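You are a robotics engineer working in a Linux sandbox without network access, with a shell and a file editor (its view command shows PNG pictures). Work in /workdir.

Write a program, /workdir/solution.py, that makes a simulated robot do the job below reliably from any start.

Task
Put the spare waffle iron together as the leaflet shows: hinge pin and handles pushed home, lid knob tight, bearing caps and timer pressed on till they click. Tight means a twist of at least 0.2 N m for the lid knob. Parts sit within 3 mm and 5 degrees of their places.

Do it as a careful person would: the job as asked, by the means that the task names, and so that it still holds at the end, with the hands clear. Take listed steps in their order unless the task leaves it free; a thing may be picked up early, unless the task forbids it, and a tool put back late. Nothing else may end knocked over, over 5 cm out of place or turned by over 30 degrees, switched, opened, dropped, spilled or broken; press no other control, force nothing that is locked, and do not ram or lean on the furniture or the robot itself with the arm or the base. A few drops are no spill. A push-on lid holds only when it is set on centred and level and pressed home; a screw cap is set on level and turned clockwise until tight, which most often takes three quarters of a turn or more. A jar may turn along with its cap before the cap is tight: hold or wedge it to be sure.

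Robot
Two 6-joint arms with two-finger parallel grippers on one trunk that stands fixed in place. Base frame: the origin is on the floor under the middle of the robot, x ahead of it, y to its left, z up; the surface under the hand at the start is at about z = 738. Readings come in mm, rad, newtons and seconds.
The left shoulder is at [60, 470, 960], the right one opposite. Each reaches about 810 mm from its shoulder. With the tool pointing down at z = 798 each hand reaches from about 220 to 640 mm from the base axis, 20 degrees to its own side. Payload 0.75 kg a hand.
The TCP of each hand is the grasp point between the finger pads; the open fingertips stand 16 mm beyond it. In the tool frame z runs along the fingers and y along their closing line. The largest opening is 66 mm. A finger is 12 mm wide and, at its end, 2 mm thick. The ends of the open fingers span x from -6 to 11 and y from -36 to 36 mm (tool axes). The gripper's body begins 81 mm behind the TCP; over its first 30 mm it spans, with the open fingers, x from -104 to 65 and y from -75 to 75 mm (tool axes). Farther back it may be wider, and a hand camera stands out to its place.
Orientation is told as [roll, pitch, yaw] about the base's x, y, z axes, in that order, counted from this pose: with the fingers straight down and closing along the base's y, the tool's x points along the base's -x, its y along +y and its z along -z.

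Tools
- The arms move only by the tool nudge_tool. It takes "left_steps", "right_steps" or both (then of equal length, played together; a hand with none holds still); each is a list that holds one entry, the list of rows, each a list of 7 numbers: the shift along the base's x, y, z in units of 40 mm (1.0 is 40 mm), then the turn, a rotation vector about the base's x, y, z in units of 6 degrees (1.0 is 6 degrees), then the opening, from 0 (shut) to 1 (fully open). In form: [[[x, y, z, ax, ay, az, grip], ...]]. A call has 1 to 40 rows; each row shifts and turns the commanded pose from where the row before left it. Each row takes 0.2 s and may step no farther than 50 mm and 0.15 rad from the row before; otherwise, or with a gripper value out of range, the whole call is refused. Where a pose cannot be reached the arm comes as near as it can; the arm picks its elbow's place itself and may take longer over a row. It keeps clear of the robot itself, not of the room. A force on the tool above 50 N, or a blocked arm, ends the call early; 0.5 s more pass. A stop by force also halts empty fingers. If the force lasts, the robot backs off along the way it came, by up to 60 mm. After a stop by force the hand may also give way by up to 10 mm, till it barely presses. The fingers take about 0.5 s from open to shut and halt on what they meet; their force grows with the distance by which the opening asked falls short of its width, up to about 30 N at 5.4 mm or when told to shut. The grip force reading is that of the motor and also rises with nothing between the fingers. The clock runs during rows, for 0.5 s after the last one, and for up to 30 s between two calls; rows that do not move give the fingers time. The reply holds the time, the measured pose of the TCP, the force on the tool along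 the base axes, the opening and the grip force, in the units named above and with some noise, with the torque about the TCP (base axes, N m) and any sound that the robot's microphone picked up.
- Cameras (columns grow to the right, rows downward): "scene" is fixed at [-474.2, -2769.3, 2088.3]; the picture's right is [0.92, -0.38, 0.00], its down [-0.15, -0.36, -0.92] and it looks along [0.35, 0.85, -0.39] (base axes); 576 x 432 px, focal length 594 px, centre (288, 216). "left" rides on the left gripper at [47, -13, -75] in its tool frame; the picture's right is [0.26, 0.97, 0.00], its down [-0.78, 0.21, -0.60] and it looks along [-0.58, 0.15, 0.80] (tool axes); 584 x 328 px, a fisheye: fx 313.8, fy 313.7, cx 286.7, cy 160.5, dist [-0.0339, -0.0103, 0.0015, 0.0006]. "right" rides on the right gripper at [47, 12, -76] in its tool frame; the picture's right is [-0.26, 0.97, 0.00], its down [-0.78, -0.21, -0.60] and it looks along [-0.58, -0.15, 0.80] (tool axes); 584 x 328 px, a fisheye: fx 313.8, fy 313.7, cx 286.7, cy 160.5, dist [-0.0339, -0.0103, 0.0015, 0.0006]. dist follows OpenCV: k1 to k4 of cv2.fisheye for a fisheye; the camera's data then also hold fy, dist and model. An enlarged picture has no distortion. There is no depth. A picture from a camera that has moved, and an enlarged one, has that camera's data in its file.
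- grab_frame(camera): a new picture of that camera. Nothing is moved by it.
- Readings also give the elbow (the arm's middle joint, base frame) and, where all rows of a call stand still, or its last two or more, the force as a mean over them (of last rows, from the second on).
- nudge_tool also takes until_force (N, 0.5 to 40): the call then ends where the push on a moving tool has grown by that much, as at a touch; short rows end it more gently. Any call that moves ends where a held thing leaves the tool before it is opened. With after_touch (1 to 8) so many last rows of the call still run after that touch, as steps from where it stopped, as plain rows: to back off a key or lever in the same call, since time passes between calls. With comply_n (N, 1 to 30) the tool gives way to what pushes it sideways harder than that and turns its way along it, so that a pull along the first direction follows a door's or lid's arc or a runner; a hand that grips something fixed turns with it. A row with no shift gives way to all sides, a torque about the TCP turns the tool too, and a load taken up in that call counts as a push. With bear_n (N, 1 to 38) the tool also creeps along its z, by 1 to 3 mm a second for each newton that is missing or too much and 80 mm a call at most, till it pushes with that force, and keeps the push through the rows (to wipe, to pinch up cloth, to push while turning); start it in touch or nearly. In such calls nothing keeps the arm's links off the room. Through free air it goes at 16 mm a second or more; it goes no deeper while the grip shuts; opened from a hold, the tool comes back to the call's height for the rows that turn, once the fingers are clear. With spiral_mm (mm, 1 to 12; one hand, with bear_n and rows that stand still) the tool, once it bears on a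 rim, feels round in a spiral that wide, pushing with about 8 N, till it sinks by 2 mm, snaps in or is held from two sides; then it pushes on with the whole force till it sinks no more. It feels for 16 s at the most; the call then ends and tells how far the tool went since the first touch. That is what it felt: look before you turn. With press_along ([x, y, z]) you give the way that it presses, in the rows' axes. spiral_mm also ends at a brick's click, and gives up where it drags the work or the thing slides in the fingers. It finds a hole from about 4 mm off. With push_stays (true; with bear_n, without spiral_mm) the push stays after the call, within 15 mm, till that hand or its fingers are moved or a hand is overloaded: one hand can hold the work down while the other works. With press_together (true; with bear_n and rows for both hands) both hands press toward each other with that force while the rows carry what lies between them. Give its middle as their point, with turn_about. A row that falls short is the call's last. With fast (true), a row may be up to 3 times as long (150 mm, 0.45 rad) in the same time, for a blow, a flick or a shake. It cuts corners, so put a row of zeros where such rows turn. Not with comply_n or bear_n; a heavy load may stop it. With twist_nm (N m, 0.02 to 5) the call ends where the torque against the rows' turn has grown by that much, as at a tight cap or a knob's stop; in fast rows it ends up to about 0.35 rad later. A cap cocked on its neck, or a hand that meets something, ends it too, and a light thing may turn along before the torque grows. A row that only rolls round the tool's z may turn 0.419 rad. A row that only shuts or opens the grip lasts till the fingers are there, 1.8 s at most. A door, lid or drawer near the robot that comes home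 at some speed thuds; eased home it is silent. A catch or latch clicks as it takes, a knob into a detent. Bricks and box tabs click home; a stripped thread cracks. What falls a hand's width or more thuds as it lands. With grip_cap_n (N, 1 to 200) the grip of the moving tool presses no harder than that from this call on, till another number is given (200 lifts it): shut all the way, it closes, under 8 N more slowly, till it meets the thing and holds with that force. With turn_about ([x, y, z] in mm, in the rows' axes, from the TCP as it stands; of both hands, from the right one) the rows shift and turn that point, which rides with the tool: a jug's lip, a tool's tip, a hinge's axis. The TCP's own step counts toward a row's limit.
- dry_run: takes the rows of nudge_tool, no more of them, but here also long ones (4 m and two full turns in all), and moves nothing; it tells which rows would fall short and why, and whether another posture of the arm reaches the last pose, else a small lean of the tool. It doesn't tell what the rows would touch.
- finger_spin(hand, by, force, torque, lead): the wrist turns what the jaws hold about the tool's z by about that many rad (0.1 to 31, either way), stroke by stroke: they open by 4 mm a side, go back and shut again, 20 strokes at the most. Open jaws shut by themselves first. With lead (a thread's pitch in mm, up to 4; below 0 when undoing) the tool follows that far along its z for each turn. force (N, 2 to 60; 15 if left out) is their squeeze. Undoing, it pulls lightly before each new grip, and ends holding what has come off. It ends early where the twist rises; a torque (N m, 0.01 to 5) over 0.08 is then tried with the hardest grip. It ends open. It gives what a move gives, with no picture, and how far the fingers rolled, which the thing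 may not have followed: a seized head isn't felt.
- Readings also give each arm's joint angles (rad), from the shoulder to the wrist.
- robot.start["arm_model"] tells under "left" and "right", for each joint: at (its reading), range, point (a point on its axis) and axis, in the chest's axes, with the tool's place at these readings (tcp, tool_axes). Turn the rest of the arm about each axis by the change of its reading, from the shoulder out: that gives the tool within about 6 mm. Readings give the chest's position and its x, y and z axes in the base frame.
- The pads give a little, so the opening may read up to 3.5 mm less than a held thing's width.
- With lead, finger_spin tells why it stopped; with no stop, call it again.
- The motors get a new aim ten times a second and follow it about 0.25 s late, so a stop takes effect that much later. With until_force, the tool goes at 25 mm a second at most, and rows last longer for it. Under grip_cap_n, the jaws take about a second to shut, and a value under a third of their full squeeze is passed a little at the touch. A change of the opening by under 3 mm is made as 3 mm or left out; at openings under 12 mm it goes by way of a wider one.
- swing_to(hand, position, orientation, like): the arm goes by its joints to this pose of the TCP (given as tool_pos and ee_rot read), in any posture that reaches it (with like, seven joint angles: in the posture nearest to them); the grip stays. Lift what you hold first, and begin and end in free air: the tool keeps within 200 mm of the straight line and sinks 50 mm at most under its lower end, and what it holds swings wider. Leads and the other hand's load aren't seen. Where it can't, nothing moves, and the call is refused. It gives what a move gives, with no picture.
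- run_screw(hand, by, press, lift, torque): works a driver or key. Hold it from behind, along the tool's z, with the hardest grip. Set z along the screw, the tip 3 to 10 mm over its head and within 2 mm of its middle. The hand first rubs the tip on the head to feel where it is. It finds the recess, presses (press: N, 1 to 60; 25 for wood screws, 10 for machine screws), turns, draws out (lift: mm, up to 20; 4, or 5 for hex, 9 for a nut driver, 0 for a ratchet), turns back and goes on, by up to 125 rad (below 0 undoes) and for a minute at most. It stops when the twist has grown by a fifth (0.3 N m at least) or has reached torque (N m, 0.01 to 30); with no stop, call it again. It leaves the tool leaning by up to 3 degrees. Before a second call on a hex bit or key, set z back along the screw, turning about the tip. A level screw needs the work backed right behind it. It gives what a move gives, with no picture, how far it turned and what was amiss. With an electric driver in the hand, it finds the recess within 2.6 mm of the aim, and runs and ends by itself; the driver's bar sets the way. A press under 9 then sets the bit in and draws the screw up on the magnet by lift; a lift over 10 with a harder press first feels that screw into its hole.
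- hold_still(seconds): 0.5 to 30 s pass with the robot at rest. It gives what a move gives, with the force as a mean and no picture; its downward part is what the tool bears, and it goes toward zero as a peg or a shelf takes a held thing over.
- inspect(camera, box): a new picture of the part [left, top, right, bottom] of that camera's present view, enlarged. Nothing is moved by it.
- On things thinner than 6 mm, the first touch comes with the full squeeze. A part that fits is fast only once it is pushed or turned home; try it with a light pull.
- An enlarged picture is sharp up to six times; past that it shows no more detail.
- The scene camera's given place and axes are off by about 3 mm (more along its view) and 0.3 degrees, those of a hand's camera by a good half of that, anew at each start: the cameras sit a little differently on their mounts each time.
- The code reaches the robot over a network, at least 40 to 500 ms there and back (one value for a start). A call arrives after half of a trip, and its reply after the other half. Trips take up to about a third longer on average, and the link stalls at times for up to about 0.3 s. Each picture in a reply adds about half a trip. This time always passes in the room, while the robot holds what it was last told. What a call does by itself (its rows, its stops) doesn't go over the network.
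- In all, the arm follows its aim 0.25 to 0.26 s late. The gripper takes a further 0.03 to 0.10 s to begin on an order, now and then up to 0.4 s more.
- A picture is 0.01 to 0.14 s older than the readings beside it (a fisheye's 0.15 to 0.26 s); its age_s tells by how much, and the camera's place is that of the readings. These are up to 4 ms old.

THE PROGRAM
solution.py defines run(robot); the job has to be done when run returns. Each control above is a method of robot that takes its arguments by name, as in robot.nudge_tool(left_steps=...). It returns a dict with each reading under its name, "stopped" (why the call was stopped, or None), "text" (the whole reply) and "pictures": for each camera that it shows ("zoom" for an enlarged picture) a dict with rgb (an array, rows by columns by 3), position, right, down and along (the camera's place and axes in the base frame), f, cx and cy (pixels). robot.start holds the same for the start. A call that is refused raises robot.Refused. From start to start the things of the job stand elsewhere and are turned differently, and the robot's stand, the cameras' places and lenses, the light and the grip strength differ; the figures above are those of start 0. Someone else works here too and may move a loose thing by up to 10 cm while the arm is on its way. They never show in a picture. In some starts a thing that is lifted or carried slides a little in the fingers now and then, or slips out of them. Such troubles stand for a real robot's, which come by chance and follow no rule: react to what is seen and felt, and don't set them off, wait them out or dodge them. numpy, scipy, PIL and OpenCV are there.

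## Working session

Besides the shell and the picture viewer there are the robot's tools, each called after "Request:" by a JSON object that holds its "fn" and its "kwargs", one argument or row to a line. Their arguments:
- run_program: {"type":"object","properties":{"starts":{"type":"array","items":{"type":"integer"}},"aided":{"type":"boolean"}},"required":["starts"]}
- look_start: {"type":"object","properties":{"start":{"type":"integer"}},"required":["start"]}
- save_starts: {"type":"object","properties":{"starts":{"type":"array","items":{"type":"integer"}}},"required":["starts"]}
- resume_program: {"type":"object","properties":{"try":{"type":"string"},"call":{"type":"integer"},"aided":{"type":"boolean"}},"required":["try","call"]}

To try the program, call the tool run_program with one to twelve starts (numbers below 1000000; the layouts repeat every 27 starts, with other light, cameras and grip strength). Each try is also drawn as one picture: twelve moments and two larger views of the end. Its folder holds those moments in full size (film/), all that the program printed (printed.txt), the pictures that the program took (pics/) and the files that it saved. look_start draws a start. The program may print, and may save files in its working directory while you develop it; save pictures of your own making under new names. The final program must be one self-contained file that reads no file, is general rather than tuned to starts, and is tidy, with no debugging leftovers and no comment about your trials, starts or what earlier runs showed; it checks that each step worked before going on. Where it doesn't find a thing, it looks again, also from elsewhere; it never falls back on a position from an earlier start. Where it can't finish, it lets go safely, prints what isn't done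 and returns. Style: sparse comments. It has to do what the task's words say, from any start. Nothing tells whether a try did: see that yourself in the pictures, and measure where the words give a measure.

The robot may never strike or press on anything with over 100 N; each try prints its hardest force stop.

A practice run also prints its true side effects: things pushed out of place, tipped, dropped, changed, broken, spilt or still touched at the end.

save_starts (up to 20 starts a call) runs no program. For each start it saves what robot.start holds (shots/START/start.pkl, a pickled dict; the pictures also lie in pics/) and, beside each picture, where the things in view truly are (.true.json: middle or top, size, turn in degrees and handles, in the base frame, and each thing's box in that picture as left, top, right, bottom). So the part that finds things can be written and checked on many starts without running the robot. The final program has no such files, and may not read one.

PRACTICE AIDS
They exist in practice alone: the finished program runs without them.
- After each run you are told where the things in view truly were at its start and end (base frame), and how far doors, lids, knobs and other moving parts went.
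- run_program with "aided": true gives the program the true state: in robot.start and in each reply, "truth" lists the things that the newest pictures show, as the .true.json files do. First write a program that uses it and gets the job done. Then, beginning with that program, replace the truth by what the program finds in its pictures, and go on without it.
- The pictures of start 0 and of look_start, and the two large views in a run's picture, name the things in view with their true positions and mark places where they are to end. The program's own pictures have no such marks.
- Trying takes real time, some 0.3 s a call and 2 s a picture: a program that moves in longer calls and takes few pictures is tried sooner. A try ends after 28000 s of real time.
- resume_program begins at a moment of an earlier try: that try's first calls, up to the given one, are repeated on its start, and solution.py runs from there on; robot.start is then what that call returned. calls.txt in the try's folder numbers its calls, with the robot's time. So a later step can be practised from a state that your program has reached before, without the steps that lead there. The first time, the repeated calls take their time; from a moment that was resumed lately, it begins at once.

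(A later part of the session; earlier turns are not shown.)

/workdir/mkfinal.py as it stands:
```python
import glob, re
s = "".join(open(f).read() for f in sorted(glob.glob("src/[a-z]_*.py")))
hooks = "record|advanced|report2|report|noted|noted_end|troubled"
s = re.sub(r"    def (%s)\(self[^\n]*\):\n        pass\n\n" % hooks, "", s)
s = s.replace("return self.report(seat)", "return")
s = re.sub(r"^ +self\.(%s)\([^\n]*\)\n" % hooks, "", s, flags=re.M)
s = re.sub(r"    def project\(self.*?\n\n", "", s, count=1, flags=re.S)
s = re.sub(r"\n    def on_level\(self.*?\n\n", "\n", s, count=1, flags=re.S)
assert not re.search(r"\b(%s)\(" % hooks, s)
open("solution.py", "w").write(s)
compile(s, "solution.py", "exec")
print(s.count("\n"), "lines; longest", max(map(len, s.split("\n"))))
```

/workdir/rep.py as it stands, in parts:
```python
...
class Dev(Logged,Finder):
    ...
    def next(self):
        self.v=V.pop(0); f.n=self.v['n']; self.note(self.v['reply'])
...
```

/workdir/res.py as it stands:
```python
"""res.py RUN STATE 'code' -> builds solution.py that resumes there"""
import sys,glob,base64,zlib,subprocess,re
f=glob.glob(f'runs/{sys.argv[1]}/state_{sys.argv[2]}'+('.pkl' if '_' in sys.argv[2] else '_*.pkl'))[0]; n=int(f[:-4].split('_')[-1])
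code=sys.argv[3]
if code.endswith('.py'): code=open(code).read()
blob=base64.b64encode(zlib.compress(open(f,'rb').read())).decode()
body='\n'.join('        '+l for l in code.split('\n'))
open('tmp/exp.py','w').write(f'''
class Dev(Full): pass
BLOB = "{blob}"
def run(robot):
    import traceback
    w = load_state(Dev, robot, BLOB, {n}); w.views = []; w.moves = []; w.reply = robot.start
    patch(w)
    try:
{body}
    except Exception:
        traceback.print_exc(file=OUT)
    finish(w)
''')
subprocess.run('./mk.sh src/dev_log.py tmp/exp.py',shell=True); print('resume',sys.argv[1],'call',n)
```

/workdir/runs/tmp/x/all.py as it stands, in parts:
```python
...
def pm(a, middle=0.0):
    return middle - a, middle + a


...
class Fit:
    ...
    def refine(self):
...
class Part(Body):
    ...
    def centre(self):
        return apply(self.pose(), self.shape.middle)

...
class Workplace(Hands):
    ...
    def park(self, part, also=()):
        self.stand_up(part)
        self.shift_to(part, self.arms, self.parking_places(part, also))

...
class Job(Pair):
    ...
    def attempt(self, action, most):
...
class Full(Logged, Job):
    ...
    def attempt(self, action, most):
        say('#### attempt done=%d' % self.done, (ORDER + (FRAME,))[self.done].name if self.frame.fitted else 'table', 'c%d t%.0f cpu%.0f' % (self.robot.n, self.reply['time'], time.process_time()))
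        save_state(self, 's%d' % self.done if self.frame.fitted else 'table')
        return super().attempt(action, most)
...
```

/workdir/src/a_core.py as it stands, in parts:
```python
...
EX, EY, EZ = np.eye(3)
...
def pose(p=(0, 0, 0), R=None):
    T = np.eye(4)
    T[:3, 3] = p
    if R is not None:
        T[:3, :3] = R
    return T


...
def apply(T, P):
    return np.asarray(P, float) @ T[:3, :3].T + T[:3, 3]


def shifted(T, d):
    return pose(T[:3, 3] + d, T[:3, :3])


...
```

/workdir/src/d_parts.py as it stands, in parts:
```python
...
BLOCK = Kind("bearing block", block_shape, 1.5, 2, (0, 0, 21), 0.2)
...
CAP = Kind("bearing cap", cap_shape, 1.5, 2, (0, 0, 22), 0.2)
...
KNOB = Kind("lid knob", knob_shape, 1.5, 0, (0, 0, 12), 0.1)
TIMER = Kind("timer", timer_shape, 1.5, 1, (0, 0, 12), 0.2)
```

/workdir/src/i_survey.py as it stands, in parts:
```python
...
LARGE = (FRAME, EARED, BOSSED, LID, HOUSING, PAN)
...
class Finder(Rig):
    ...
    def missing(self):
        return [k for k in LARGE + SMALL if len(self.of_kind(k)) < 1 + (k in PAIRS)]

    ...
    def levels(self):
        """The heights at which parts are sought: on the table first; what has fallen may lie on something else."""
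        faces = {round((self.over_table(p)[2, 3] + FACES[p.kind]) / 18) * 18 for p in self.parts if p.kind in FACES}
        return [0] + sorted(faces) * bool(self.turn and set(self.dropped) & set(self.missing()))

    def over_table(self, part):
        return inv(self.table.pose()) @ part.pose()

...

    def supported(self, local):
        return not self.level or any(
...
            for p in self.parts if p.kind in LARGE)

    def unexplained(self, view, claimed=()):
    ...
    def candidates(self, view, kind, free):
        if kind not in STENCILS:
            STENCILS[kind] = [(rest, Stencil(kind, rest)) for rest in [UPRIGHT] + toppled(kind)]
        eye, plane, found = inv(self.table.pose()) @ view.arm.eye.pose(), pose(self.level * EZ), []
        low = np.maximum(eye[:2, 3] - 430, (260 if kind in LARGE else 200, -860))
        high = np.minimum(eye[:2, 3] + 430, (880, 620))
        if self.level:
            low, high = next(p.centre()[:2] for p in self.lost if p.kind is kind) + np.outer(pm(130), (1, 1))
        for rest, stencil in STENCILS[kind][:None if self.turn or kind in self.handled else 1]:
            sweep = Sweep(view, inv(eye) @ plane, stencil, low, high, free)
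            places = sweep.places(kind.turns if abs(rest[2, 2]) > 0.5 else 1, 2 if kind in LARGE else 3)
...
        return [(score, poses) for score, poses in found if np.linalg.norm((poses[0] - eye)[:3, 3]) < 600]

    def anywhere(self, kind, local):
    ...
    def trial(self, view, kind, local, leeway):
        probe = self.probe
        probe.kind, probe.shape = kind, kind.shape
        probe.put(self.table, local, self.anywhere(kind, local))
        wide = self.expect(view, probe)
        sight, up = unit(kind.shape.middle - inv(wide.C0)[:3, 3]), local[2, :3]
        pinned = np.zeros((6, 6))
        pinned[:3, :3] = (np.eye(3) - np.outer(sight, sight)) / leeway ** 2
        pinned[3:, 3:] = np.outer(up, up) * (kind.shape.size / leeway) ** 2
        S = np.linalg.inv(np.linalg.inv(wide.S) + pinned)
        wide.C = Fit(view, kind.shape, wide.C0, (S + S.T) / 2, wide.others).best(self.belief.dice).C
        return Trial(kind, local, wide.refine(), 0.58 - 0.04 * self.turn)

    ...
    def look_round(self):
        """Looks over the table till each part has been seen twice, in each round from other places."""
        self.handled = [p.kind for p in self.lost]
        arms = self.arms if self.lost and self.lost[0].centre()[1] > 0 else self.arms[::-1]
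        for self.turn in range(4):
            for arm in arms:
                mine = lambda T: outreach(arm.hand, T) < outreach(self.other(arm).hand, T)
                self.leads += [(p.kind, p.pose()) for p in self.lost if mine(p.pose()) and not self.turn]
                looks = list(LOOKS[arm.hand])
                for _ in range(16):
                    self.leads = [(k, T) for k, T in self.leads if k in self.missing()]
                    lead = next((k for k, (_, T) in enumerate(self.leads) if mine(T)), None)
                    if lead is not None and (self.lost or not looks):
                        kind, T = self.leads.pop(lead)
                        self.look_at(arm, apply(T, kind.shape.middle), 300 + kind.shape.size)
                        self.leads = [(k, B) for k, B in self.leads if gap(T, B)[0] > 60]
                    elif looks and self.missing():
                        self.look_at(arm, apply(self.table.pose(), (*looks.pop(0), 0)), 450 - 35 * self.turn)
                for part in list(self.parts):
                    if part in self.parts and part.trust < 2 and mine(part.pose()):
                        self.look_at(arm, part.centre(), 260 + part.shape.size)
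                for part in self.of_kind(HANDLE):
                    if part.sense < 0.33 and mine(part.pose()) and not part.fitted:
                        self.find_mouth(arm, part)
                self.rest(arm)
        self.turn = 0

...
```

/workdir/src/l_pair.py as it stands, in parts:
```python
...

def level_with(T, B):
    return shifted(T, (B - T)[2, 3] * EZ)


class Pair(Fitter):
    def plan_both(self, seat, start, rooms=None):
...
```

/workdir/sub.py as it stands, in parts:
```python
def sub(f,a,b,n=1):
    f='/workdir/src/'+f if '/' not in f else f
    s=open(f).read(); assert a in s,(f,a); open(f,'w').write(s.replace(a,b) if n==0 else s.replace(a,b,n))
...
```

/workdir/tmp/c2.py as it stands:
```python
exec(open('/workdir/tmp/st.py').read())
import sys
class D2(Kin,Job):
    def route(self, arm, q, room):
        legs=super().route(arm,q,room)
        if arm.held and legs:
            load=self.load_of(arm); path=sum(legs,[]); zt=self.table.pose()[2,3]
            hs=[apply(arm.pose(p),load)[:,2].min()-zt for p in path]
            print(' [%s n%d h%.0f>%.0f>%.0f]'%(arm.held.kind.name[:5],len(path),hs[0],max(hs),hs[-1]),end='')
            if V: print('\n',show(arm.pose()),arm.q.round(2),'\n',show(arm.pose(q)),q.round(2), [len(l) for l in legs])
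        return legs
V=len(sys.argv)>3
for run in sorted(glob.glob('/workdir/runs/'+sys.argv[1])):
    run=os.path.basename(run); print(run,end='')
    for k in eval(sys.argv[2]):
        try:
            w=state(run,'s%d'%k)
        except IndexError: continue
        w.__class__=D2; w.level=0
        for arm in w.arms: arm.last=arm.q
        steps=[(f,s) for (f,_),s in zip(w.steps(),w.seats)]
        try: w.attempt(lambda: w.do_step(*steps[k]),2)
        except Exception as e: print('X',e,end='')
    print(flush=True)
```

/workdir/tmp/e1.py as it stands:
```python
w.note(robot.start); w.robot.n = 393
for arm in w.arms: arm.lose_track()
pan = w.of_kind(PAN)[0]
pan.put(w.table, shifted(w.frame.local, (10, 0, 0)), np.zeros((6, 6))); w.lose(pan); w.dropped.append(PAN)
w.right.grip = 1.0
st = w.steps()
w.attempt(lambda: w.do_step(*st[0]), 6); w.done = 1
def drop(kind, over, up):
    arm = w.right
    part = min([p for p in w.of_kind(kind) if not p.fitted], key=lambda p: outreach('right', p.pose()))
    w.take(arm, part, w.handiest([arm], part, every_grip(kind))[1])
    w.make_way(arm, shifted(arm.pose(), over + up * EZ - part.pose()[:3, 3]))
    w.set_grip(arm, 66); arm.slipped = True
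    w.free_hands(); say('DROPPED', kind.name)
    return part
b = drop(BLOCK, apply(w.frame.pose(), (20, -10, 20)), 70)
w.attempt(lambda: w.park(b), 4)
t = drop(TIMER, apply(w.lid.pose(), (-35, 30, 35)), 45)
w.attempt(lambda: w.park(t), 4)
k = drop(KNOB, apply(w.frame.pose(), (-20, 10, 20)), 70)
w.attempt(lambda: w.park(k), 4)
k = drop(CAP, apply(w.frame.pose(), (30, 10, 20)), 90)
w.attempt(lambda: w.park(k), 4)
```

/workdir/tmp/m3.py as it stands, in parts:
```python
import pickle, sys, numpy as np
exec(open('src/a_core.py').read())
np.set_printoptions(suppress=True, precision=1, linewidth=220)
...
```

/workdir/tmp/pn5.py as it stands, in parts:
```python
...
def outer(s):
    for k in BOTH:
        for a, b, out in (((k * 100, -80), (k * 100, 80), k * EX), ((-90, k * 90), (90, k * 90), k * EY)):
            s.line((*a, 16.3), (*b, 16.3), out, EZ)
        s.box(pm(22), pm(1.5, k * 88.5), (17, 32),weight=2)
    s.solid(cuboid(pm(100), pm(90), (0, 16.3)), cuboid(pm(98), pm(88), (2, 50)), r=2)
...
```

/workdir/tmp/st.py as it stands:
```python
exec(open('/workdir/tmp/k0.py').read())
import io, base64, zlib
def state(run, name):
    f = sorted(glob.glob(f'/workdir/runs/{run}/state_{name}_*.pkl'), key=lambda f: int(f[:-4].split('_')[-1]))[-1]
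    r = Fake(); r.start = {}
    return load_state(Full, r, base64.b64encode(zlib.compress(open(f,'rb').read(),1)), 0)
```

```bash
cd /workdir; cat > tmp/p.py <<'E'
from sub import *
sub('i_survey.py','''            low, high = next(p.centre()[:2] for p in self.lost if p.kind is kind) + np.outer(pm(130), (1, 1))
''','''            low, high = pm(110 + 30 * self.turn, next(p.centre()[:2] for p in self.lost if p.kind is kind))
''')
sub('i_survey.py','bool(self.turn and set(self.dropped) & set(self.missing()))','any(p.kind in self.dropped for p in self.lost)')
sub('i_survey.py','wide.refine(), 0.58 - 0.04 * self.turn)','wide.refine(), 0.67 - 0.02 * self.turn if self.level else 0.58 - 0.04 * self.turn)')
sub('i_survey.py','''                self.leads += [(p.kind, p.pose()) for p in self.lost if mine(p.pose()) and not self.turn]
''','''                self.leads += [(p.kind, self.landing(p)) for p in self.lost
                               if mine(p.pose()) and (not self.turn or p.kind in self.dropped)]
''')
sub('i_survey.py','''    def supported(self, local):
        return not self.level or any(
            np.linalg.norm(apply(self.over_table(p), p.kind.coarse) - (*local[:2, 3], self.level), axis=1).min() < 20
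            for p in self.parts if p.kind in LARGE)
''','''    def heights_at(self, T):
        """The heights over the table of all that is at some place."""
        P = np.vstack([apply(self.over_table(p), p.kind.coarse) for p in self.parts])
        return np.r_[0, P[np.linalg.norm(P[:, :2] - T[:2, 3], axis=1) < 20, 2]]

    def landing(self, part):
        return level_with(part.pose(), shifted(self.table.pose(), self.heights_at(part.pose()).max() * EZ))
''')
sub('i_survey.py','''            found += [(score, [plane @ T @ rest for T in poses]) for score, poses in places if self.supported(poses[0])]
''','''            found += [(score, [plane @ T @ rest for T in poses]) for score, poses in places
                      if not self.level or np.abs(self.heights_at(poses[0]) - self.level).min() < 15]
''')
sub('l_pair.py','''def level_with(T, B):
    return shifted(T, (B - T)[2, 3] * EZ)


''','')
sub('a_core.py','''def shifted(''','''def level_with(T, B):
    return shifted(T, (B - T)[2, 3] * EZ)


def shifted(''')
E
PYTHONPATH=. python tmp/p.py; grep -n "coarse" src/d_parts.py; sed -n '/def look_round/,/def survey/p' src/i_survey.py | sed -n 5,20p; python - <<'E'
import re
s=open('/workdir/tmp/e1.py').read()
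i=s.index('b = drop(BLOCK'); 
s=s[:i]+'''k = drop(KNOB, apply(w.frame.pose(), (-20, 10, 20)), 70)
w.attempt(lambda: w.park(k), 4)
k = drop(CAP, apply(w.frame.pose(), (30, 10, 20)), 90)
w.attempt(lambda: w.park(k), 4)
t = drop(TIMER, apply(w.lid.pose(), (-35, 30, 35)), 45)
w.attempt(lambda: w.park(t), 4)
'''
open('/workdir/tmp/e1.py','w').write(s)
E
python res.py 060_start72 s0 tmp/e1.py
```

```text
158:        self.coarse = thinned(self.skin, 9.0)
        for self.turn in range(4):
            for arm in arms:
                mine = lambda T: outreach(arm.hand, T) < outreach(self.other(arm).hand, T)
                self.leads += [(p.kind, self.landing(p)) for p in self.lost
                               if mine(p.pose()) and (not self.turn or p.kind in self.dropped)]
                looks = list(LOOKS[arm.hand])
                for _ in range(16):
                    self.leads = [(k, T) for k, T in self.leads if k in self.missing()]
                    lead = next((k for k, (_, T) in enumerate(self.leads) if mine(T)), None)
                    if lead is not None and (self.lost or not looks):
                        kind, T = self.leads.pop(lead)
                        self.look_at(arm, apply(T, kind.shape.middle), 300 + kind.shape.size)
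                        self.leads = [(k, B) for k, B in self.leads if gap(T, B)[0] > 60]
                    elif looks and self.missing():
                        self.look_at(arm, apply(self.table.pose(), (*looks.pop(0), 0)), 450 - 35 * self.turn)
                for part in list(self.parts):
3889 solution.py
resume 060_start72 call 377
```

Request:
{"fn": "resume_program", "kwargs": {
  "try": "060_start72",
  "call": 393,
  "aided": true
}}

```text
start 72: the program ran to its end; ended at 1127 s after 195 calls; force stops 0; side effects: none; picture: runs/063_start72/film.png
truly, at the start (base frame, mm): waffle iron frame middle [599.0, -189.0, 785.0], turned -95.0 degrees; drip pan middle [669.0, -645.0, 749.0], turned -51.0 degrees; bearing block middle [437.0, -125.0, 753.0], turned -71.0 degrees; bearing block middle [383.0, -76.0, 753.0], turned -163.0 degrees; iron housing middle [380.0, 204.0, 758.0], turned -94.0 degrees; eared waffle grid middle [621.0, 95.0, 746.0], turned -96.0 degrees; bossed waffle grid middle [696.0, 302.0, 762.0], turned -8.0 degrees; iron lid middle [359.0, -578.0, 756.0], turned -92.0 degrees; hinge pin middle [400.0, -207.0, 743.0], turned -51.0 degrees; iron handle middle [270.0, -289.0, 743.0], turned -43.0 degrees; iron handle middle [532.0, -427.0, 743.0], turned 164.0 degrees; bearing cap middle [352.0, -319.0, 751.0], turned -11.0 degrees; bearing cap middle [306.0, -73.0, 751.0], turned 163.0 degrees; lid knob middle [310.0, -142.0, 744.0], turned -134.0 degrees; clip-on timer middle [424.0, -303.0, 743.0], turned -154.0 degrees
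truly, at the end (base frame, mm): waffle iron frame middle [343.0, -130.0, 785.0], turned -96.0 degrees; drip pan middle [342.0, -130.0, 767.0], turned 84.0 degrees; bearing block middle [292.0, -635.0, 753.0], turned -95.0 degrees; bearing block middle [498.0, -704.0, 753.0], turned 55.0 degrees; iron housing middle [388.0, 242.0, 758.0], turned -127.0 degrees; eared waffle grid middle [621.0, 95.0, 746.0], turned -96.0 degrees; bossed waffle grid middle [696.0, 302.0, 762.0], turned -8.0 degrees; iron lid middle [359.0, -578.0, 756.0], turned -92.0 degrees; hinge pin middle [446.0, -729.0, 743.0], turned -124.0 degrees; iron handle middle [288.0, -706.0, 743.0], turned -35.0 degrees; iron handle middle [532.0, -427.0, 743.0], turned 164.0 degrees; bearing cap middle [426.0, -367.0, 751.0], turned -5.0 degrees; bearing cap middle [400.0, 135.0, 751.0], turned 84.0 degrees; lid knob middle [519.0, -566.0, 744.0], turned 136.0 degrees; clip-on timer middle [510.0, -634.0, 743.0], turned 146.0 degrees
```

```bash
cd /workdir; grep -E "GOOD|TROUBLE|LOST|DROPPED|Traceback" runs/063_start72/out.txt | cut -c1-120; echo; cat runs/060_*/out.txt | grep " wide v" | awk '{for(i=1;i<=NF;i++) if($i=="gain") g=$(i+1); for(i=1;i<=NF;i++) if($i=="far") {f=$(i+1); n=substr($(i+2),2)}; if(g>0.1 && f>0.55 && n>40) print}' | cut -c1-140 | head -20; cat runs/060_*/out.txt | grep -c " wide v"; for d in runs/060_*; do echo -n "$(basename $d) "; awk '/attempt done=14/{p=1} p && /REPORT.*hinge pin/{n++} /JUDGE hinge/{print n, $0}' $d/out.txt; done; awk '/attempt done=14/{p=1} p && /REPORT|JUDGE/' runs/060_start66/out.txt | cut -c1-160
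```

```text
LOST c393 drip pan
      try v408 drip pan      r0.72 GOOD m0.85 n222 s 0.5 tint 1.00 sh[0.51 0.98 1.   1.  ] f[0.89 0.84 0.85 0.78] at [ 3
LOST c460 lid knob
DROPPED lid knob
      try v468 lid knob      r0.80 GOOD m0.73 n154 s 1.1 tint 0.93 sh[1. 1. 1. 1.] f[0.73 0.69 0.68 0.69] at [ 362. -112
LOST c505 bearing cap
DROPPED bearing cap
      try v517 bearing cap   r0.95 GOOD m0.83 n249 s 0.8 tint 0.97 sh[1. 1. 1. 1.] f[0.84 0.79 0.81 0.82] at [ 357. -163
LOST c551 timer
DROPPED timer
      try v563 timer         r0.74 GOOD m0.72 n337 s 4.9 tint 0.85 sh[1. 1. 1. 1.] f[0.66 0.7  0.73 0.6 ] at [ 409. -471

      wide v496 l drip pan      near 0.56 n384 far 0.71 n405 gain 0.16 d(-2.6 -1.5 3.0 | -2.1 1.4 -0.4)
      wide v368 r drip pan      near 0.68 n44 far 0.82 n73 gain 0.14 d(8.8 -1.9 -7.7 | -4.1 -16.8 0.7)
1007
060_start17 2 JUDGE hinge pin      [-1.42 -1.16 -1.  ] yaw 1.0 height 22.0 tilt 1
060_start22 2 JUDGE hinge pin      [-0.78 -1.04 -1.  ] yaw 1.0 height 22.0 tilt 1
060_start54 2 JUDGE hinge pin      [-1.18  0.14 -2.  ] yaw 0.0 height 22.0 tilt 1
060_start59 5 JUDGE hinge pin      [-1.47 -0.17 -1.  ] yaw 0.0 height 22.0 tilt 1
060_start61 2 JUDGE hinge pin      [-0.62 -0.08 -1.  ] yaw 1.0 height 21.0 tilt 1
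060_start63 2 JUDGE hinge pin      [-1.37 -0.22 -1.  ] yaw 1.0 height 22.0 tilt 1
060_start66 4 JUDGE hinge pin      [-0.78  1.1  -2.  ] yaw -1.0 height 22.0 tilt 2
060_start70 5 JUDGE hinge pin      [-0.61 -0.08 -1.  ] yaw 0.0 height 22.0 tilt 1
060_start71 2 JUDGE hinge pin      [-0.81  0.96 -1.  ] yaw 0.0 height 22.0 tilt 1
060_start72  JUDGE hinge pin      [ 701.05  178.02 -136.  ] yaw -28.0 height 20.0 tilt 0
060_start74  JUDGE hinge pin      [ 613.66  175.43 -136.  ] yaw -178.0 height 20.0 tilt 0
060_start76 2 JUDGE hinge pin      [ 0.22 -1.02 -1.  ] yaw 1.0 height 22.0 tilt 1
   REPORT c1165 handle vs seat (-0.7 0.4 -1.0 | 0.3 -0.3 0.1) truth [391.0, -352.0, 872.0] z[862.0, 882.0] yaw -87.0 tilt 0
   REPORT c1168 handle vs seat (-0.5 0.4 -0.2 | -0.0 -0.5 -0.2) truth [395.0, -351.0, 904.0] z[894.0, 914.0] yaw -87.0 tilt 0
   REPORT c1171 lid vs seat (-0.5 1.0 -0.6 | 0.1 0.2 0.8) truth [386.0, -193.0, 905.0] z[882.0, 928.0] yaw -87.0 tilt 0
   REPORT c1188 lid vs seat (0.4 -0.6 -0.5 | 0.1 0.1 -0.1) truth [383.0, -195.0, 905.0] z[882.0, 928.0] yaw -88.0 tilt 0
   REPORT c1192 hinge pin vs seat (-2.0 -1.7 0.4 | 0.4 12.8 0.0) truth [361.0, -16.0, 892.0] z[880.0, 905.0] yaw -88.0 tilt 12
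   REPORT c1211 hinge pin vs seat (-1.0 -2.7 -0.0 | -1.4 7.2 1.1) truth [359.0, -16.0, 892.0] z[880.0, 904.0] yaw -88.0 tilt 7
   REPORT c1228 hinge pin vs seat (-1.2 -2.8 0.0 | -0.1 6.5 -0.1) truth [359.0, -16.0, 892.0] z[880.0, 904.0] yaw -88.0 tilt 7
   REPORT c1247 hinge pin vs seat (0.2 -0.9 -0.0 | -2.0 -0.6 0.5) truth [363.0, -16.0, 892.0] z[881.0, 903.0] yaw -88.0 tilt 2
JUDGE drip pan       [0.05 1.   0.2 ] yaw 0.0 height 32.0 tilt 0
JUDGE bearing block  [-0.16  0.86 -0.  ] yaw 0.0 height 40.0 tilt 0
JUDGE bearing block  [-0.11  1.86 -0.  ] yaw 0.0 height 40.0 tilt 0
JUDGE housing        [-0.95 -0.1   0.  ] yaw -1.0 height 49.0 tilt 0
JUDGE bearing cap    [ 0.16 -0.86 -0.  ] yaw 0.0 height 36.0 tilt 0
JUDGE bearing cap    [-0.11  1.86 -0.  ] yaw 0.0 height 36.0 tilt 0
JUDGE handle         [-0.78 -1.53 -1.  ] yaw 0.0 height 20.0 tilt 0
JUDGE eared grid     [-1.    0.05  0.  ] yaw -1.0 height 25.0 tilt 0
JUDGE bossed grid    [-1.    0.05  0.  ] yaw -0.0 height 57.0 tilt 0
JUDGE lid            [-0.48 -1.25 -1.  ] yaw 0.0 height 46.0 tilt 0
JUDGE hinge pin      [-0.78  1.1  -2.  ] yaw -1.0 height 22.0 tilt 2
JUDGE lid knob       [-1.    0.05 -1.  ] yaw 0.0 height 21.0 tilt 0
JUDGE timer          [ 0.28 -1.04 -1.  ] yaw -1.0 height 21.0 tilt 1
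JUDGE handle         [ 0.17 -2.58 -1.  ] yaw 0.0 height 20.0 tilt 0
```

```bash
cd /workdir; python mkfinal.py; awk 'length>120{print FILENAME": "length": "$0}' solution.py | cut -c1-170; (TAG=y python tmp/c2.py "060_start[1-5]*" "[3,7]" > tmp/o1.txt 2>&1 &) ; timeout 560 python tmp/c2.py "060_start[67]*" "[3,7]" 2>&1 | tail -14 | cut -c1-230; tail -8 tmp/o1.txt | cut -c1-230
```

```text
3628 lines; longest 121
solution.py: 121:             g for k in BOTH for y in (0, 25, -25) for g in grips_at((k * 99, y, 11.5), EX, 2, 0.3 + abs(y) / 80, sway=3)]
solution.py: 121:         picks = [(g.cost + self.stance(arm, part.pose() @ g.T, part.kind.weight), arm, g) for arm in arms for g in grips]
060_start61 mv hou [housi n7 h42>80>30]   both housi [407. 259.] -127 0.8 (-116, 20, 32, 9.9) (232, 10, 11, 10.4)   both eared [389. 149.] -49 3.6 (-53, 40, 18, 10.7) (0, 30, 2, 10.3)
060_start63 mv hou [beari n34 h31>82>30] [housi n5 h30>30>30]   both housi [389. 312.] -119 1.0 (-116, 10, 32, 10.2) (232, 20, 7, 10.6)   both eared [369. 213.] -40 3.3 (-53, 40, 17, 10.6) (0, 30, 5, 11.0)
060_start66   both housi [397. 279.] -120 1.3 (-116, 20, 32, 9.7) (232, 10, 4, 10.5)   both eared [371. 138.] -48 3.1 (-53, 40, 17, 10.7) (0, 30, 3, 9.9)
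060_start70   both housi [438. 254.] -132 0.9 (-116, 20, 31, 9.8) (232, 20, 13, 10.3)   trouble eared grid the hands do not both get at the eared grid
Trying again: the hands do not both get at the eared grid.
   trouble eared grid the hands do not both get at the eared grid
X the hands do not both get at the eared grid
060_start71   both housi [408. 277.] -122 1.3 (-116, 20, 31, 9.8) (232, 20, 5, 10.2)   both eared [376. 221.] -35 3.2 (-53, 40, 17, 10.7) (0, 30, 6, 11.2)
060_start72
060_start74 mv hou [housi n2 h30>30>30]   both housi [436. 284.] -130 0.9 (-116, 10, 32, 10.2) (232, 20, 9, 10.6)   both eared [415. 156.] -74 4.5 (-28, 40, 18, 11.3) (0, 30, 6, 11.4)
060_start76   both housi [408. 275.] -124 1.6 (-116, 20, 32, 9.7) (232, 30, 5, 9.8)   trouble eared grid the hands do not both get at the eared grid
Trying again: the hands do not both get at the eared grid.
   trouble eared grid the hands do not both get at the eared grid
X the hands do not both get at the eared grid
060_start17 mv hou [housi n2 h30>30>30]   both housi [444. 247.] -134 0.9 (-116, 20, 32, 9.9) (232, 20, 10, 10.3)   both eared [375. 136.] -49 3.3 (-53, 40, 17, 10.9) (0, 30, 3, 10.0)
060_start22   both housi [408. 279.] -123 1.3 (-116, 20, 32, 9.8) (232, 20, 5, 10.2)   both eared [374. 209.] -36 3.3 (-53, 40, 17, 10.8) (0, 30, 3, 10.9)
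060_start54 mv hou [housi n1 h30>30>30]   both housi [370. 286.] -115 0.8 (-116, 20, 32, 9.9) (232, 10, 14, 10.4)   both eared [373. 166.] -44 3.1 (-53, 40, 17, 10.9) (0, 30, 5, 10.3)
060_start59   both housi [476. 284.] -122 1.3 (-116, 30, 31, 10.3) (232, 30, 13, 10.4)   both eared [459. 143.] -52 3.4 (-64, 40, 18, 11.1) (0, 30, 6, 10.6)
```

```bash
cd /workdir; wc -l src/*.py; cat src/l_pair.py
```

```text
   229 src/a_core.py
   186 src/b_shape.py
   113 src/c_edge.py
   173 src/d_parts.py
    62 src/dev_kin.py
   179 src/dev_log.py
    82 src/dev_min.py
   171 src/e_belief.py
   230 src/f_arm.py
   153 src/g_find.py
   364 src/h_world.py
   377 src/i_survey.py
   369 src/j_hands.py
   333 src/k_table.py
   280 src/l_fit.py
   269 src/l_pair.py
   430 src/m_job.py
  4000 total


# ---------------------------------------------------------------- parts that take both hands

OVER = 56
BOTH_GRIPS = {HOUSING: (grips_at((-116, 0, 40), EY, 55, play=5.5), grips_at((232, 0, 22), EY, 14.6, play=10)),
              EARED: ([g for g in every_grip(EARED) if apply(g.T, PAD)[1] > 35],
                      [g for g in every_grip(EARED) if apply(g.T, PAD)[1] < -100])}


def passing(poses, step):
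    """The poses on a way through the given ones."""
    found = []
    for A, B in zip(poses, poses[1:]):
        far, turned = gap(A, B)
        n = int(max(far, 300 * turned) / step) + 1
        found += [blend(A, B, (k + 1) / n) for k in range(n)]
    return found


class Pair(Fitter):
    def plan_both(self, seat, start, rooms=None):
        """The handiest (cost, left grip, right grip) to bring a part from start to its seat, or None."""
        least, rooms = 0.5 if rooms else -2.0, rooms or [Room(self, arm, False, [seat.part]) for arm in self.arms]
        way = [start] + passing([start, level_with(start, seat.pose(OVER))], 36)
        way += passing([way[-1], seat.pose(OVER)], 80) + [seat.pose(seat.short)]
        options = []
        for arm, room, grips in list(zip(self.arms, rooms, BOTH_GRIPS[seat.kind]))[::-1]:
            options.insert(0, [])
            rated = [(g.cost + self.worst_stance(arm, [T @ g.T for T in way], seat.kind.weight / 2), g) for g in grips]
            for cost, g in sorted(rated, key=lambda r: r[0]):
                if cost < np.inf and len(options[0]) < 5 and arm.joints(start @ g.T @ pose(-55 * EZ)) is not None:
                    first, last = (room.clearance(arm.joints(T @ g.T), g.opening)
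                                   for T in (start, seat.pose(seat.short + 3)))
                    if first > least and last > 0.5:
                        cost += max(0, 9 - first) / 12 + max(0, 3 - first) / 4
                        options[0].append((cost, g, apply(g.T, hand_points(g.opening))))
            if not options[0]:
                return None
        pairs = [(a + b, left, right) for a, left, P in options[0] for b, right, Q in options[1]
                 if nearest(cKDTree(P), Q, 50).min() > 48]
        return min(pairs, key=lambda p: p[0], default=None)

    def better_places(self, seat, places):
        """Those poses on the table from which both hands take a part clearly more easily than from where it lies."""
        if seat.part.parent is not self.table:
            return []
        now = self.plan_both(seat, seat.part.pose())
        rooms = [Room(self, arm, False, [seat.part] + self.loose_small()) for arm in self.arms]
        plans = [(self.plan_both(seat, self.table.pose() @ T, rooms), T) for T in places]
        better = [(plan[0], T) for plan, T in plans if plan and (not now or plan[0] < now[0] - 0.6)]
        return sorted(better, key=lambda p: p[0])

    def stage_housing(self, seat):
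        places = self.better_places(seat, [T for _, T in sorted(self.housing_places(), key=lambda p: p[0])[:72:3]])
        if places:
            self.move_large(self.housing, self.left, places)

    def free_way(self, part, goal, room):
        """Stops by which a flat part gets over the table to goal, or None."""
        start, dice, rim = part.pose(), self.belief.dice, part.kind.coarse
        rim = rim[np.linalg.norm(rim[:, :2], axis=1) > 84]
        spare = lambda stops: nearest(room.things, [apply(T, rim) for T in passing([start] + stops, 15)], 22).min(1)
        best = np.inf, [shifted(blend(start, goal, k / 4), (0, 40, 0)) for k in (1, 2, 3)] + [goal]
        for k in range(450):
            stops, step = list(best[1]), dice.randn(4) * (40, 40, 0, 0.4) * dice.rand()
            stops[k % 3] = stops[k % 3] @ flat(*step)
            best = min(best, (np.sum(1 + np.maximum(0, 22 - spare(stops)) ** 3 / 80), stops), key=lambda b: b[0])
        return best[1] if spare(best[1]).min() > max(3, 8 - 2 * self.tries) else None

    def plan_slide(self, part, goal, room):
        """A grip and the stops by which the left hand draws a part over the table to goal, or None."""
        arm, start = self.left, part.pose()
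        stops = self.free_way(part, min(alike(part.kind, goal), key=lambda T: gap(T, start)[1]), room)
        poses = [start] + passing([start] + (stops or []), 25)
        rated = [(g.cost + self.worst_stance(arm, [start @ g.T @ pose(-55 * EZ)] + [T @ g.T for T in poses]), g)
                 for g in every_grip(part.kind) if stops]
        for cost, grip in sorted(rated, key=lambda r: r[0]):
            if cost < np.inf and all(room.clearance(arm.joints(T @ grip.T), grip.opening) > 3 for T in poses):
                return grip, stops
        return None

    def slide(self, arm, part, grip, stops):
        self.reach_for(arm, part, grip)
        self.grasp(arm, part, grip)
        arm.borne, arm.borne_at, arm.touching = part.kind.weight / 4, PAD, None
        try:
            for T in passing([part.pose()] + stops, 90):
                self.glide(arm, shifted(T, 5 * EZ) @ inv(part.local), 8)
            arm.touching = self.table
            self.advance(arm, lambda: stops[-1] @ inv(part.local), -EZ, 4.0, 2.0)
        finally:
            local = self.laid_like(part, UPRIGHT)
            self.let_go(arm, self.table, local, lying(local, 2.0, 2.0))
        self.sight(arm, part)

    def stage_eared(self, seat):
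        """Draws the grid to the frame's front left corner, where the right hand gets at one of its ears."""
        part, corner = seat.part, apply(self.frame.local, (-270, -20, 0))
        places = [T for turn in (25, 40, 55) for _, T in sorted(
            self.spots(part, [flat(0, 0, 0, turn * DEG)], 14, self.loose_small()),
            key=lambda spot: np.linalg.norm(spot[1][:3, 3] - corner))[:40:4]]
        self.face_right(part)
        room = Room(self, self.left, False, [part] + self.loose_small())
        for _, T in self.better_places(seat, places):
            if plan := self.plan_slide(part, self.table.pose() @ T, room):
                swept = [apply(B, EARED.coarse) for B in passing([part.pose()] + plan[1], 25)]
                self.clear_spot(np.vstack(swept + [apply(T, 1.25 * EARED.coarse)]))
                self.slide(self.left, part, *plan)
                return self.face_right(part)

    def face_right(self, part):
        """Both ears are alike; the one that the right hand takes counts as the front one."""
        if part.pose()[:2, 1] @ (1, 0.5) < 0:
            part.put(part.parent, part.local @ flat(0, 0, 0, np.pi), spread(1.5, 1.5, 0.5, 0.3, 0.3, 1.5))

    def holders(self, part):
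        return [arm for arm in self.arms if arm.held is part and arm.has_hold()]

    def carry(self, part, goals, step):
        """Moves a part through some poses with the hands that hold it."""
        arms, now, helper = self.holders(part), part.pose(), self.other(part.parent)
        poses = passing([now] + goals, step)
        paths = {arm: [arm.joints(T @ inv(now) @ arm.pose(), 0.0) for T in poses] for arm in arms}
        for arm, path in paths.items():
            if any(q is None for q in path):
                arm.hold.cost += 0.5
                raise Trouble(f"the {arm.hand} hand does not reach with the {part.kind.name}")
        pad = lambda arm: apply(inv(part.pose()) @ arm.pose(), PAD)
        pivot, was = pad(part.parent), pad(helper)
        if not self.send({arm: arm.rows(path) + arm.still(2) for arm, path in paths.items()}):
            raise Trouble(f"the hands were stopped with the {part.kind.name}")
        for arm in arms:
            if arm.touching is None:
                arm.learn()
        if helper in arms:
            turn = np.cross(unit(was - pivot), unit(pad(helper) - pivot))
            part.local = part.local @ pose(pivot, rot(turn)) @ pose(-pivot)

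    def study_by_both(self, part, much=1.0):
        if len(self.holders(part)) < 2:
            raise Trouble(f"the {part.kind.name} slipped out")
        pivot = pose(apply(inv(part.local), PAD))
        doubt = lambda k: part.loosen(seen_from(pivot, spread(0.8, 0.6, 0.8, 1.0, 0.5, 0.3) * k * k))
        doubt(much)
        for arm in self.arms:
            view = self.picture(arm)
            self.search(view, [part], doubt)
            self.measure_work(view)

    def lower_by_both(self, seat):
        part = seat.part
        for k in range(4):
            for out in (12, 5, 3):
                self.study_by_both(part)
                self.carry(part, [seat.pose(seat.depth + out)], 4)
            for arm in self.arms:
                arm.touching = seat.base
            for out in [*range(seat.depth, int(seat.short) - 1, -3)] + [-2] * (not seat.short):
                sway = [shifted(seat.pose(out + 2), 0.8 * k * seat.across(a)) for a in range(7) if k and out > 3]
                self.carry(part, sway + [seat.pose(out)], 2)
            self.unsettle()
            self.study_by_both(part)
            self.report(seat)
            if seat.out() < 1.5 * seat.short + 2.5 and seat.turned() < 4:
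                return
            self.carry(part, [seat.pose(seat.depth + 12)], 4)
            for arm in self.arms:
                arm.touching = None
        raise Trouble(f"the {part.kind.name} does not go in")

    def share_load(self, part):
        levers = [np.linalg.norm(apply(part.pose(), part.kind.centre) - arm.pose()[:3, 3]) for arm in self.arms]
        for arm, lever in zip(self.arms, levers[::-1]):
            arm.held, arm.slipped, arm.touching = part, False, None
            arm.borne, arm.borne_at = part.kind.weight * lever / sum(levers), PAD

    def bring_by_both(self, seat, lead):
        """Lifts a part over the posts and lowers it into its seat; lead is the hand with the firmer grip."""
        part, start = seat.part, (seat.part.parent, seat.part.local)
        plan = self.plan_both(seat, part.pose())
        if plan is None:
            raise Trouble(f"the hands do not both get at the {part.kind.name}")
        for arm, arm.hold in zip(self.arms, plan[1:]):
            self.reach_for(arm, part, arm.hold)
        for arm in self.arms:
            arm.grip = 0.0
        self.send({arm: arm.still(5) for arm in self.arms})
        part.put(lead, inv(lead.pose()) @ part.pose(), spread(1, 1, 0.5, 1, 0.5, 0.5))
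        self.share_load(part)
        try:
            if len(self.holders(part)) < 2:
                raise Trouble(f"the fingers missed the {part.kind.name}")
            self.carry(part, [shifted(part.pose(), 25 * EZ)], 5)
            self.study_by_both(part, 2)
            self.carry(part, [level_with(start[0].pose() @ start[1], seat.pose(OVER)), seat.pose(OVER)], 11)
            self.lower_by_both(seat)
        except Trouble:
            self.bring_down(seat, start)
            raise

    def bring_down(self, seat, start):
        """Ends a carry that has gone wrong: back at its start if that can be, else where the part is."""
        part, ends = seat.part, [start, (seat.base, seat.local)]
        holders, over_start = self.holders(part), level_with(start[0].pose() @ start[1], seat.pose(OVER))
        below = [end for end in ends if np.linalg.norm((end[0].pose() @ end[1] - part.pose())[:2, 3]) < 20]
        end = None
        try:
            if len(holders) == 1:
                part.put(holders[0], inv(holders[0].pose()) @ part.pose(), spread(1, 1, 1, 1, 1, 1))
                self.leave(self.other(holders[0]))
                if not below:
                    self.catch_again(part, holders[0])
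            if len(self.holders(part)) == 2 and not (below and below[0] is start):
                self.carry(part, [level_with(part.pose(), over_start), over_start], 8)
                below = [start]
            if holders:
                self.carry(part, [below[0][0].pose() @ below[0][1]], 5)
                end = below[0]
        finally:
            if end is None:
                for arm in self.holders(part):
                    low = shifted(self.table.pose(), 30 * EZ)
                    self.advance(arm, lambda: level_with(arm.pose(), low), -EZ, 3.0, step=8.0)
            self.release_by_both(part, *(end or (self.table, self.laid_like(part, UPRIGHT))))
            if end is None:
                self.lose(part)
                self.dropped.append(part.kind)

    def catch_again(self, part, holder):
        """Takes hold again of the end that has slipped from one hand, and lifts it as it was."""
        arm, level, held, fits = self.other(holder), part.pose(), part.local, []
        holder.touching = part
        views = [self.picture(eye) for eye in self.arms]
        for angle in np.arange(-48, 49, 4) * DEG:
            local = pose(PAD, ry(angle)) @ pose(-PAD) @ held
            cov = seen_from(inv(local) @ pose(PAD), spread(2, 1, 2, 2, 2.5, 2))
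            part.put(holder, local, cov)
            if part.centre()[2] < apply(level, part.shape.middle)[2] + 1:
                found = [self.expect(view, part).best(self.belief.dice) for view in views]
                fits.append((sum(max(0, f.worth() - 0.35) * min(f.shown, 120) for f in found), local, cov))
        part.put(holder, *max(fits, key=lambda f: f[0])[1:])
        if not any([self.measure(view, part) for view in views]):
            raise Trouble(f"the {part.kind.name} hangs out of sight")
        _, arm.hold = self.handiest([arm], part, BOTH_GRIPS[part.kind][self.arms.index(arm)], [level])
        self.reach_for(arm, part, arm.hold)
        self.set_grip(arm, 0)
        self.share_load(part)
        if not arm.has_hold():
            raise Trouble(f"the fingers missed the {part.kind.name}")
        self.carry(part, [level], 5)

    def leave(self, arm):
        arm.held, arm.borne = None, 0.0
        self.relax(arm)
        self.draw_back(arm, arm.hold.opening)

    def release_by_both(self, part, base, local):
        arms = [arm for arm in self.arms if arm.held is part]
        part.put(base, local, spread(2, 2, 2, 2, 1, 1))
        part.fitted = base is not self.table
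        for arm in arms:
            arm.borne, arm.held, arm.touching = 0.0, None, part
        self.relax(*arms)
        for arm in arms:
            arm.grip = arm.hold.opening / 66
        self.send({arm: arm.still(4) for arm in arms})
        for arm in arms:
            self.draw_back(arm, arm.hold.opening)
```

```bash
cd /workdir; cat tmp/c2.py; cat tmp/c1.py; cat mk.sh; cat kin2.sh; cat src/dev_kin.py
```

```text
exec(open('/workdir/tmp/st.py').read())
import sys
class D2(Kin,Job):
    def route(self, arm, q, room):
        legs=super().route(arm,q,room)
        if arm.held and legs:
            load=self.load_of(arm); path=sum(legs,[]); zt=self.table.pose()[2,3]
            hs=[apply(arm.pose(p),load)[:,2].min()-zt for p in path]
            print(' [%s n%d h%.0f>%.0f>%.0f]'%(arm.held.kind.name[:5],len(path),hs[0],max(hs),hs[-1]),end='')
            if V: print('\n',show(arm.pose()),arm.q.round(2),'\n',show(arm.pose(q)),q.round(2), [len(l) for l in legs])
        return legs
V=len(sys.argv)>3
for run in sorted(glob.glob('/workdir/runs/'+sys.argv[1])):
    run=os.path.basename(run); print(run,end='')
    for k in eval(sys.argv[2]):
        try:
            w=state(run,'s%d'%k)
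        except IndexError: continue
        w.__class__=D2; w.level=0
        for arm in w.arms: arm.last=arm.q
        steps=[(f,s) for (f,_),s in zip(w.steps(),w.seats)]
        try: w.attempt(lambda: w.do_step(*steps[k]),2)
        except Exception as e: print('X',e,end='')
    print(flush=True)
exec(open('/workdir/tmp/st.py').read())
import sys
run,n=sys.argv[1],int(sys.argv[2]); x,y,yaw=map(float,sys.argv[3:6])
w=state(run,'s7')
M=pickle.load(open(f'/workdir/runs/{run}/moves.pkl','rb'))
seat=w.seats[7]; part=seat.part=w.of_kind(EARED)[0]
for arm in w.arms: arm.q=[m for m in M if m['n']<=n and m['hand']==arm.hand][-1]['q']
start=flat(x,y,w.table.pose()[2,3],yaw*DEG)
part.put(w.table,inv(w.table.pose())@start,np.eye(6)*1e-6); w.face_right(part); start=part.pose()
plan=w.plan_both(seat,start); print('plan',plan and plan[0])
poses=passing([start,level_with(start,seat.pose(OVER)),seat.pose(OVER),seat.pose(7)],40)
for arm,g in zip(w.arms,plan[1:]):
    print(arm.hand,'grip',apply(g.T,PAD).round(),'off',show(inv(start@g.T)@arm.pose()))
    for T in poses:
        base,tool=arm._ends()
        def jj(B):
            q=joints_for(arm.hand,inv(base)@B@inv(tool))
            return None if q is None else (q-arm._offsets(q-arm.errors[:6])).round(2)
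        print('  ',T[:3,3].round(),jj(T@inv(start)@arm.pose()),arm.joints(T@inv(start)@arm.pose(),0.0) is not None, jj(T@g.T))
#!/bin/bash
# usage: mk.sh extra files...
cat src/[a-z]_*.py "$@" > solution.py && python -m py_compile solution.py && wc -l solution.py
#!/bin/bash
# kin2.sh "list A" "list B"
cd /workdir
OMP_NUM_THREADS=1 OPENBLAS_NUM_THREADS=1 TAG=a python kin.py "$1" a > tmp/kin_a.txt 2>&1 &
OMP_NUM_THREADS=1 OPENBLAS_NUM_THREADS=1 TAG=b python kin.py "$2" a > tmp/kin_b.txt 2>&1; wait
cat tmp/kin_a.txt tmp/kin_b.txt
python - <<'PY'
import re
for tag in 'ab':
    for b in open(f'/workdir/runs/tmp/{tag}/out.txt').read().split('START ')[1:]:
        if 'TROUBLE' in b: print(b.split()[0], ' '.join(re.findall(r', in (\w+)',b)), '|', b[:b.index('TROUBLE')].strip().split('\n')[-1][:80])
PY

class Kin:
    """kinematic stand-in: arms go exactly where planned, pictures always agree"""
    def send(self, plans, **how):
        for arm in plans:
            arm.q = arm.last.copy()
            arm.width = 66 * arm.grip if arm.grip > 0 or getattr(arm, 'meets', None) is None else arm.meets
        self.calls += 1
        return True
    calls = pics = 0
    def get_in_step(self, arm): pass
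    def picture(self, arm, *a):
        self.pics += 1
        return type('V', (), dict(arm=arm))
    def measure(self, view, part, least=0): return True
    def measure_work(self, *a, **k): return True
    def measure_held(self, view, arm):
        if not arm.has_hold(): raise Trouble("slipped")
        return True
    def measure_all(self, *a, **k): pass
    def troubled(self, t):
        import traceback; say('TROUBLE', t); traceback.print_exc(file=OUT); print('   trouble', self.doing, t)
    def press(self, *a):
        super().press(*a); self.clicks += 1
    def move_large(self, part, *a):
        print(' mv', part.kind.name[:3], end=''); super().move_large(part, *a)
    def find_anew(self, part): pass
    rolls = 0
    def pin_roll(self, seat):
        self.look_over(self.right, seat.part); self.rolls += 1
        return (0.7, -0.7, 0.1, 0)[self.rolls - 1]
    def fit_clip(self, seat):
        super().fit_clip(seat); self.holds_fast(seat)
    def stroke(self, *a): return True
    def draw_nearer(self, part):
        was = part.pose(); super().draw_nearer(part); print('   drag', part.kind.name, gap(was, part.pose())[0].round())
    def poke(self, *a): super().poke(*a)
    def fit_handle(self, seat):
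        super().fit_handle(seat); self.poke(self.right, seat, vec(37, 0, 12))
    def do_step(self, step, seat):
        self.doing = seat.kind.name; say(' step', seat.kind.name); super().do_step(step, seat)
    doing = 'table'
    def calibrate_mount(self, arm): pass
    def study_by_both(self, *a): pass
    def bring_by_both(self, seat, lead):
        plan = self.plan_both(seat, seat.part.pose())
        if plan:
            for arm, g in zip(self.arms, plan[1:]): arm.meets = g.width
            print('   both', seat.kind.name[:5], seat.part.pose()[:2, 3].round(), round(yaw_of(seat.part.pose()) / DEG), '%.1f' % plan[0], *[(int(apply(g.T, PAD)[0]), round(np.arccos(-g.T[2, 2] * .99999) / DEG), round(Room(self, a, False, [seat.part]).clearance(a.joints(seat.part.pose() @ g.T), g.opening)), round(float(a.effort(a.joints(B @ g.T), seat.kind.weight / 2)), 1)) for a, g, B in zip(self.arms, plan[1:], (seat.pose(), seat.part.pose()))], end='')
        super().bring_by_both(seat, lead)
    def grasp(self, arm, part, grip):
        arm.meets = grip.width
        super().grasp(arm, part, grip)
    def take(self, arm, part, grip):
        T = part.pose() @ grip.T
        say('  take', part.kind.name, arm.hand, 'r %.0f tilt %.0f slant %.0f' % (np.linalg.norm((T[:3, 3] - shoulder(arm.hand))[:2]), np.arccos(-T[2, 2] * .99999) / DEG, grip.slant / DEG))
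        super().take(arm, part, grip)
    def let_go(self, arm, base, local, cov):
        T = arm.pose()
        say('     put', 'r %.0f tilt %.0f effort %.1f' % (np.linalg.norm((T[:3, 3] - shoulder(arm.hand))[:2]), np.arccos(-T[2, 2] * .99999) / DEG, arm.effort(arm.q, arm.held.kind.weight)))
        super().let_go(arm, base, local, cov)
for _name in ('learn',): pass
```

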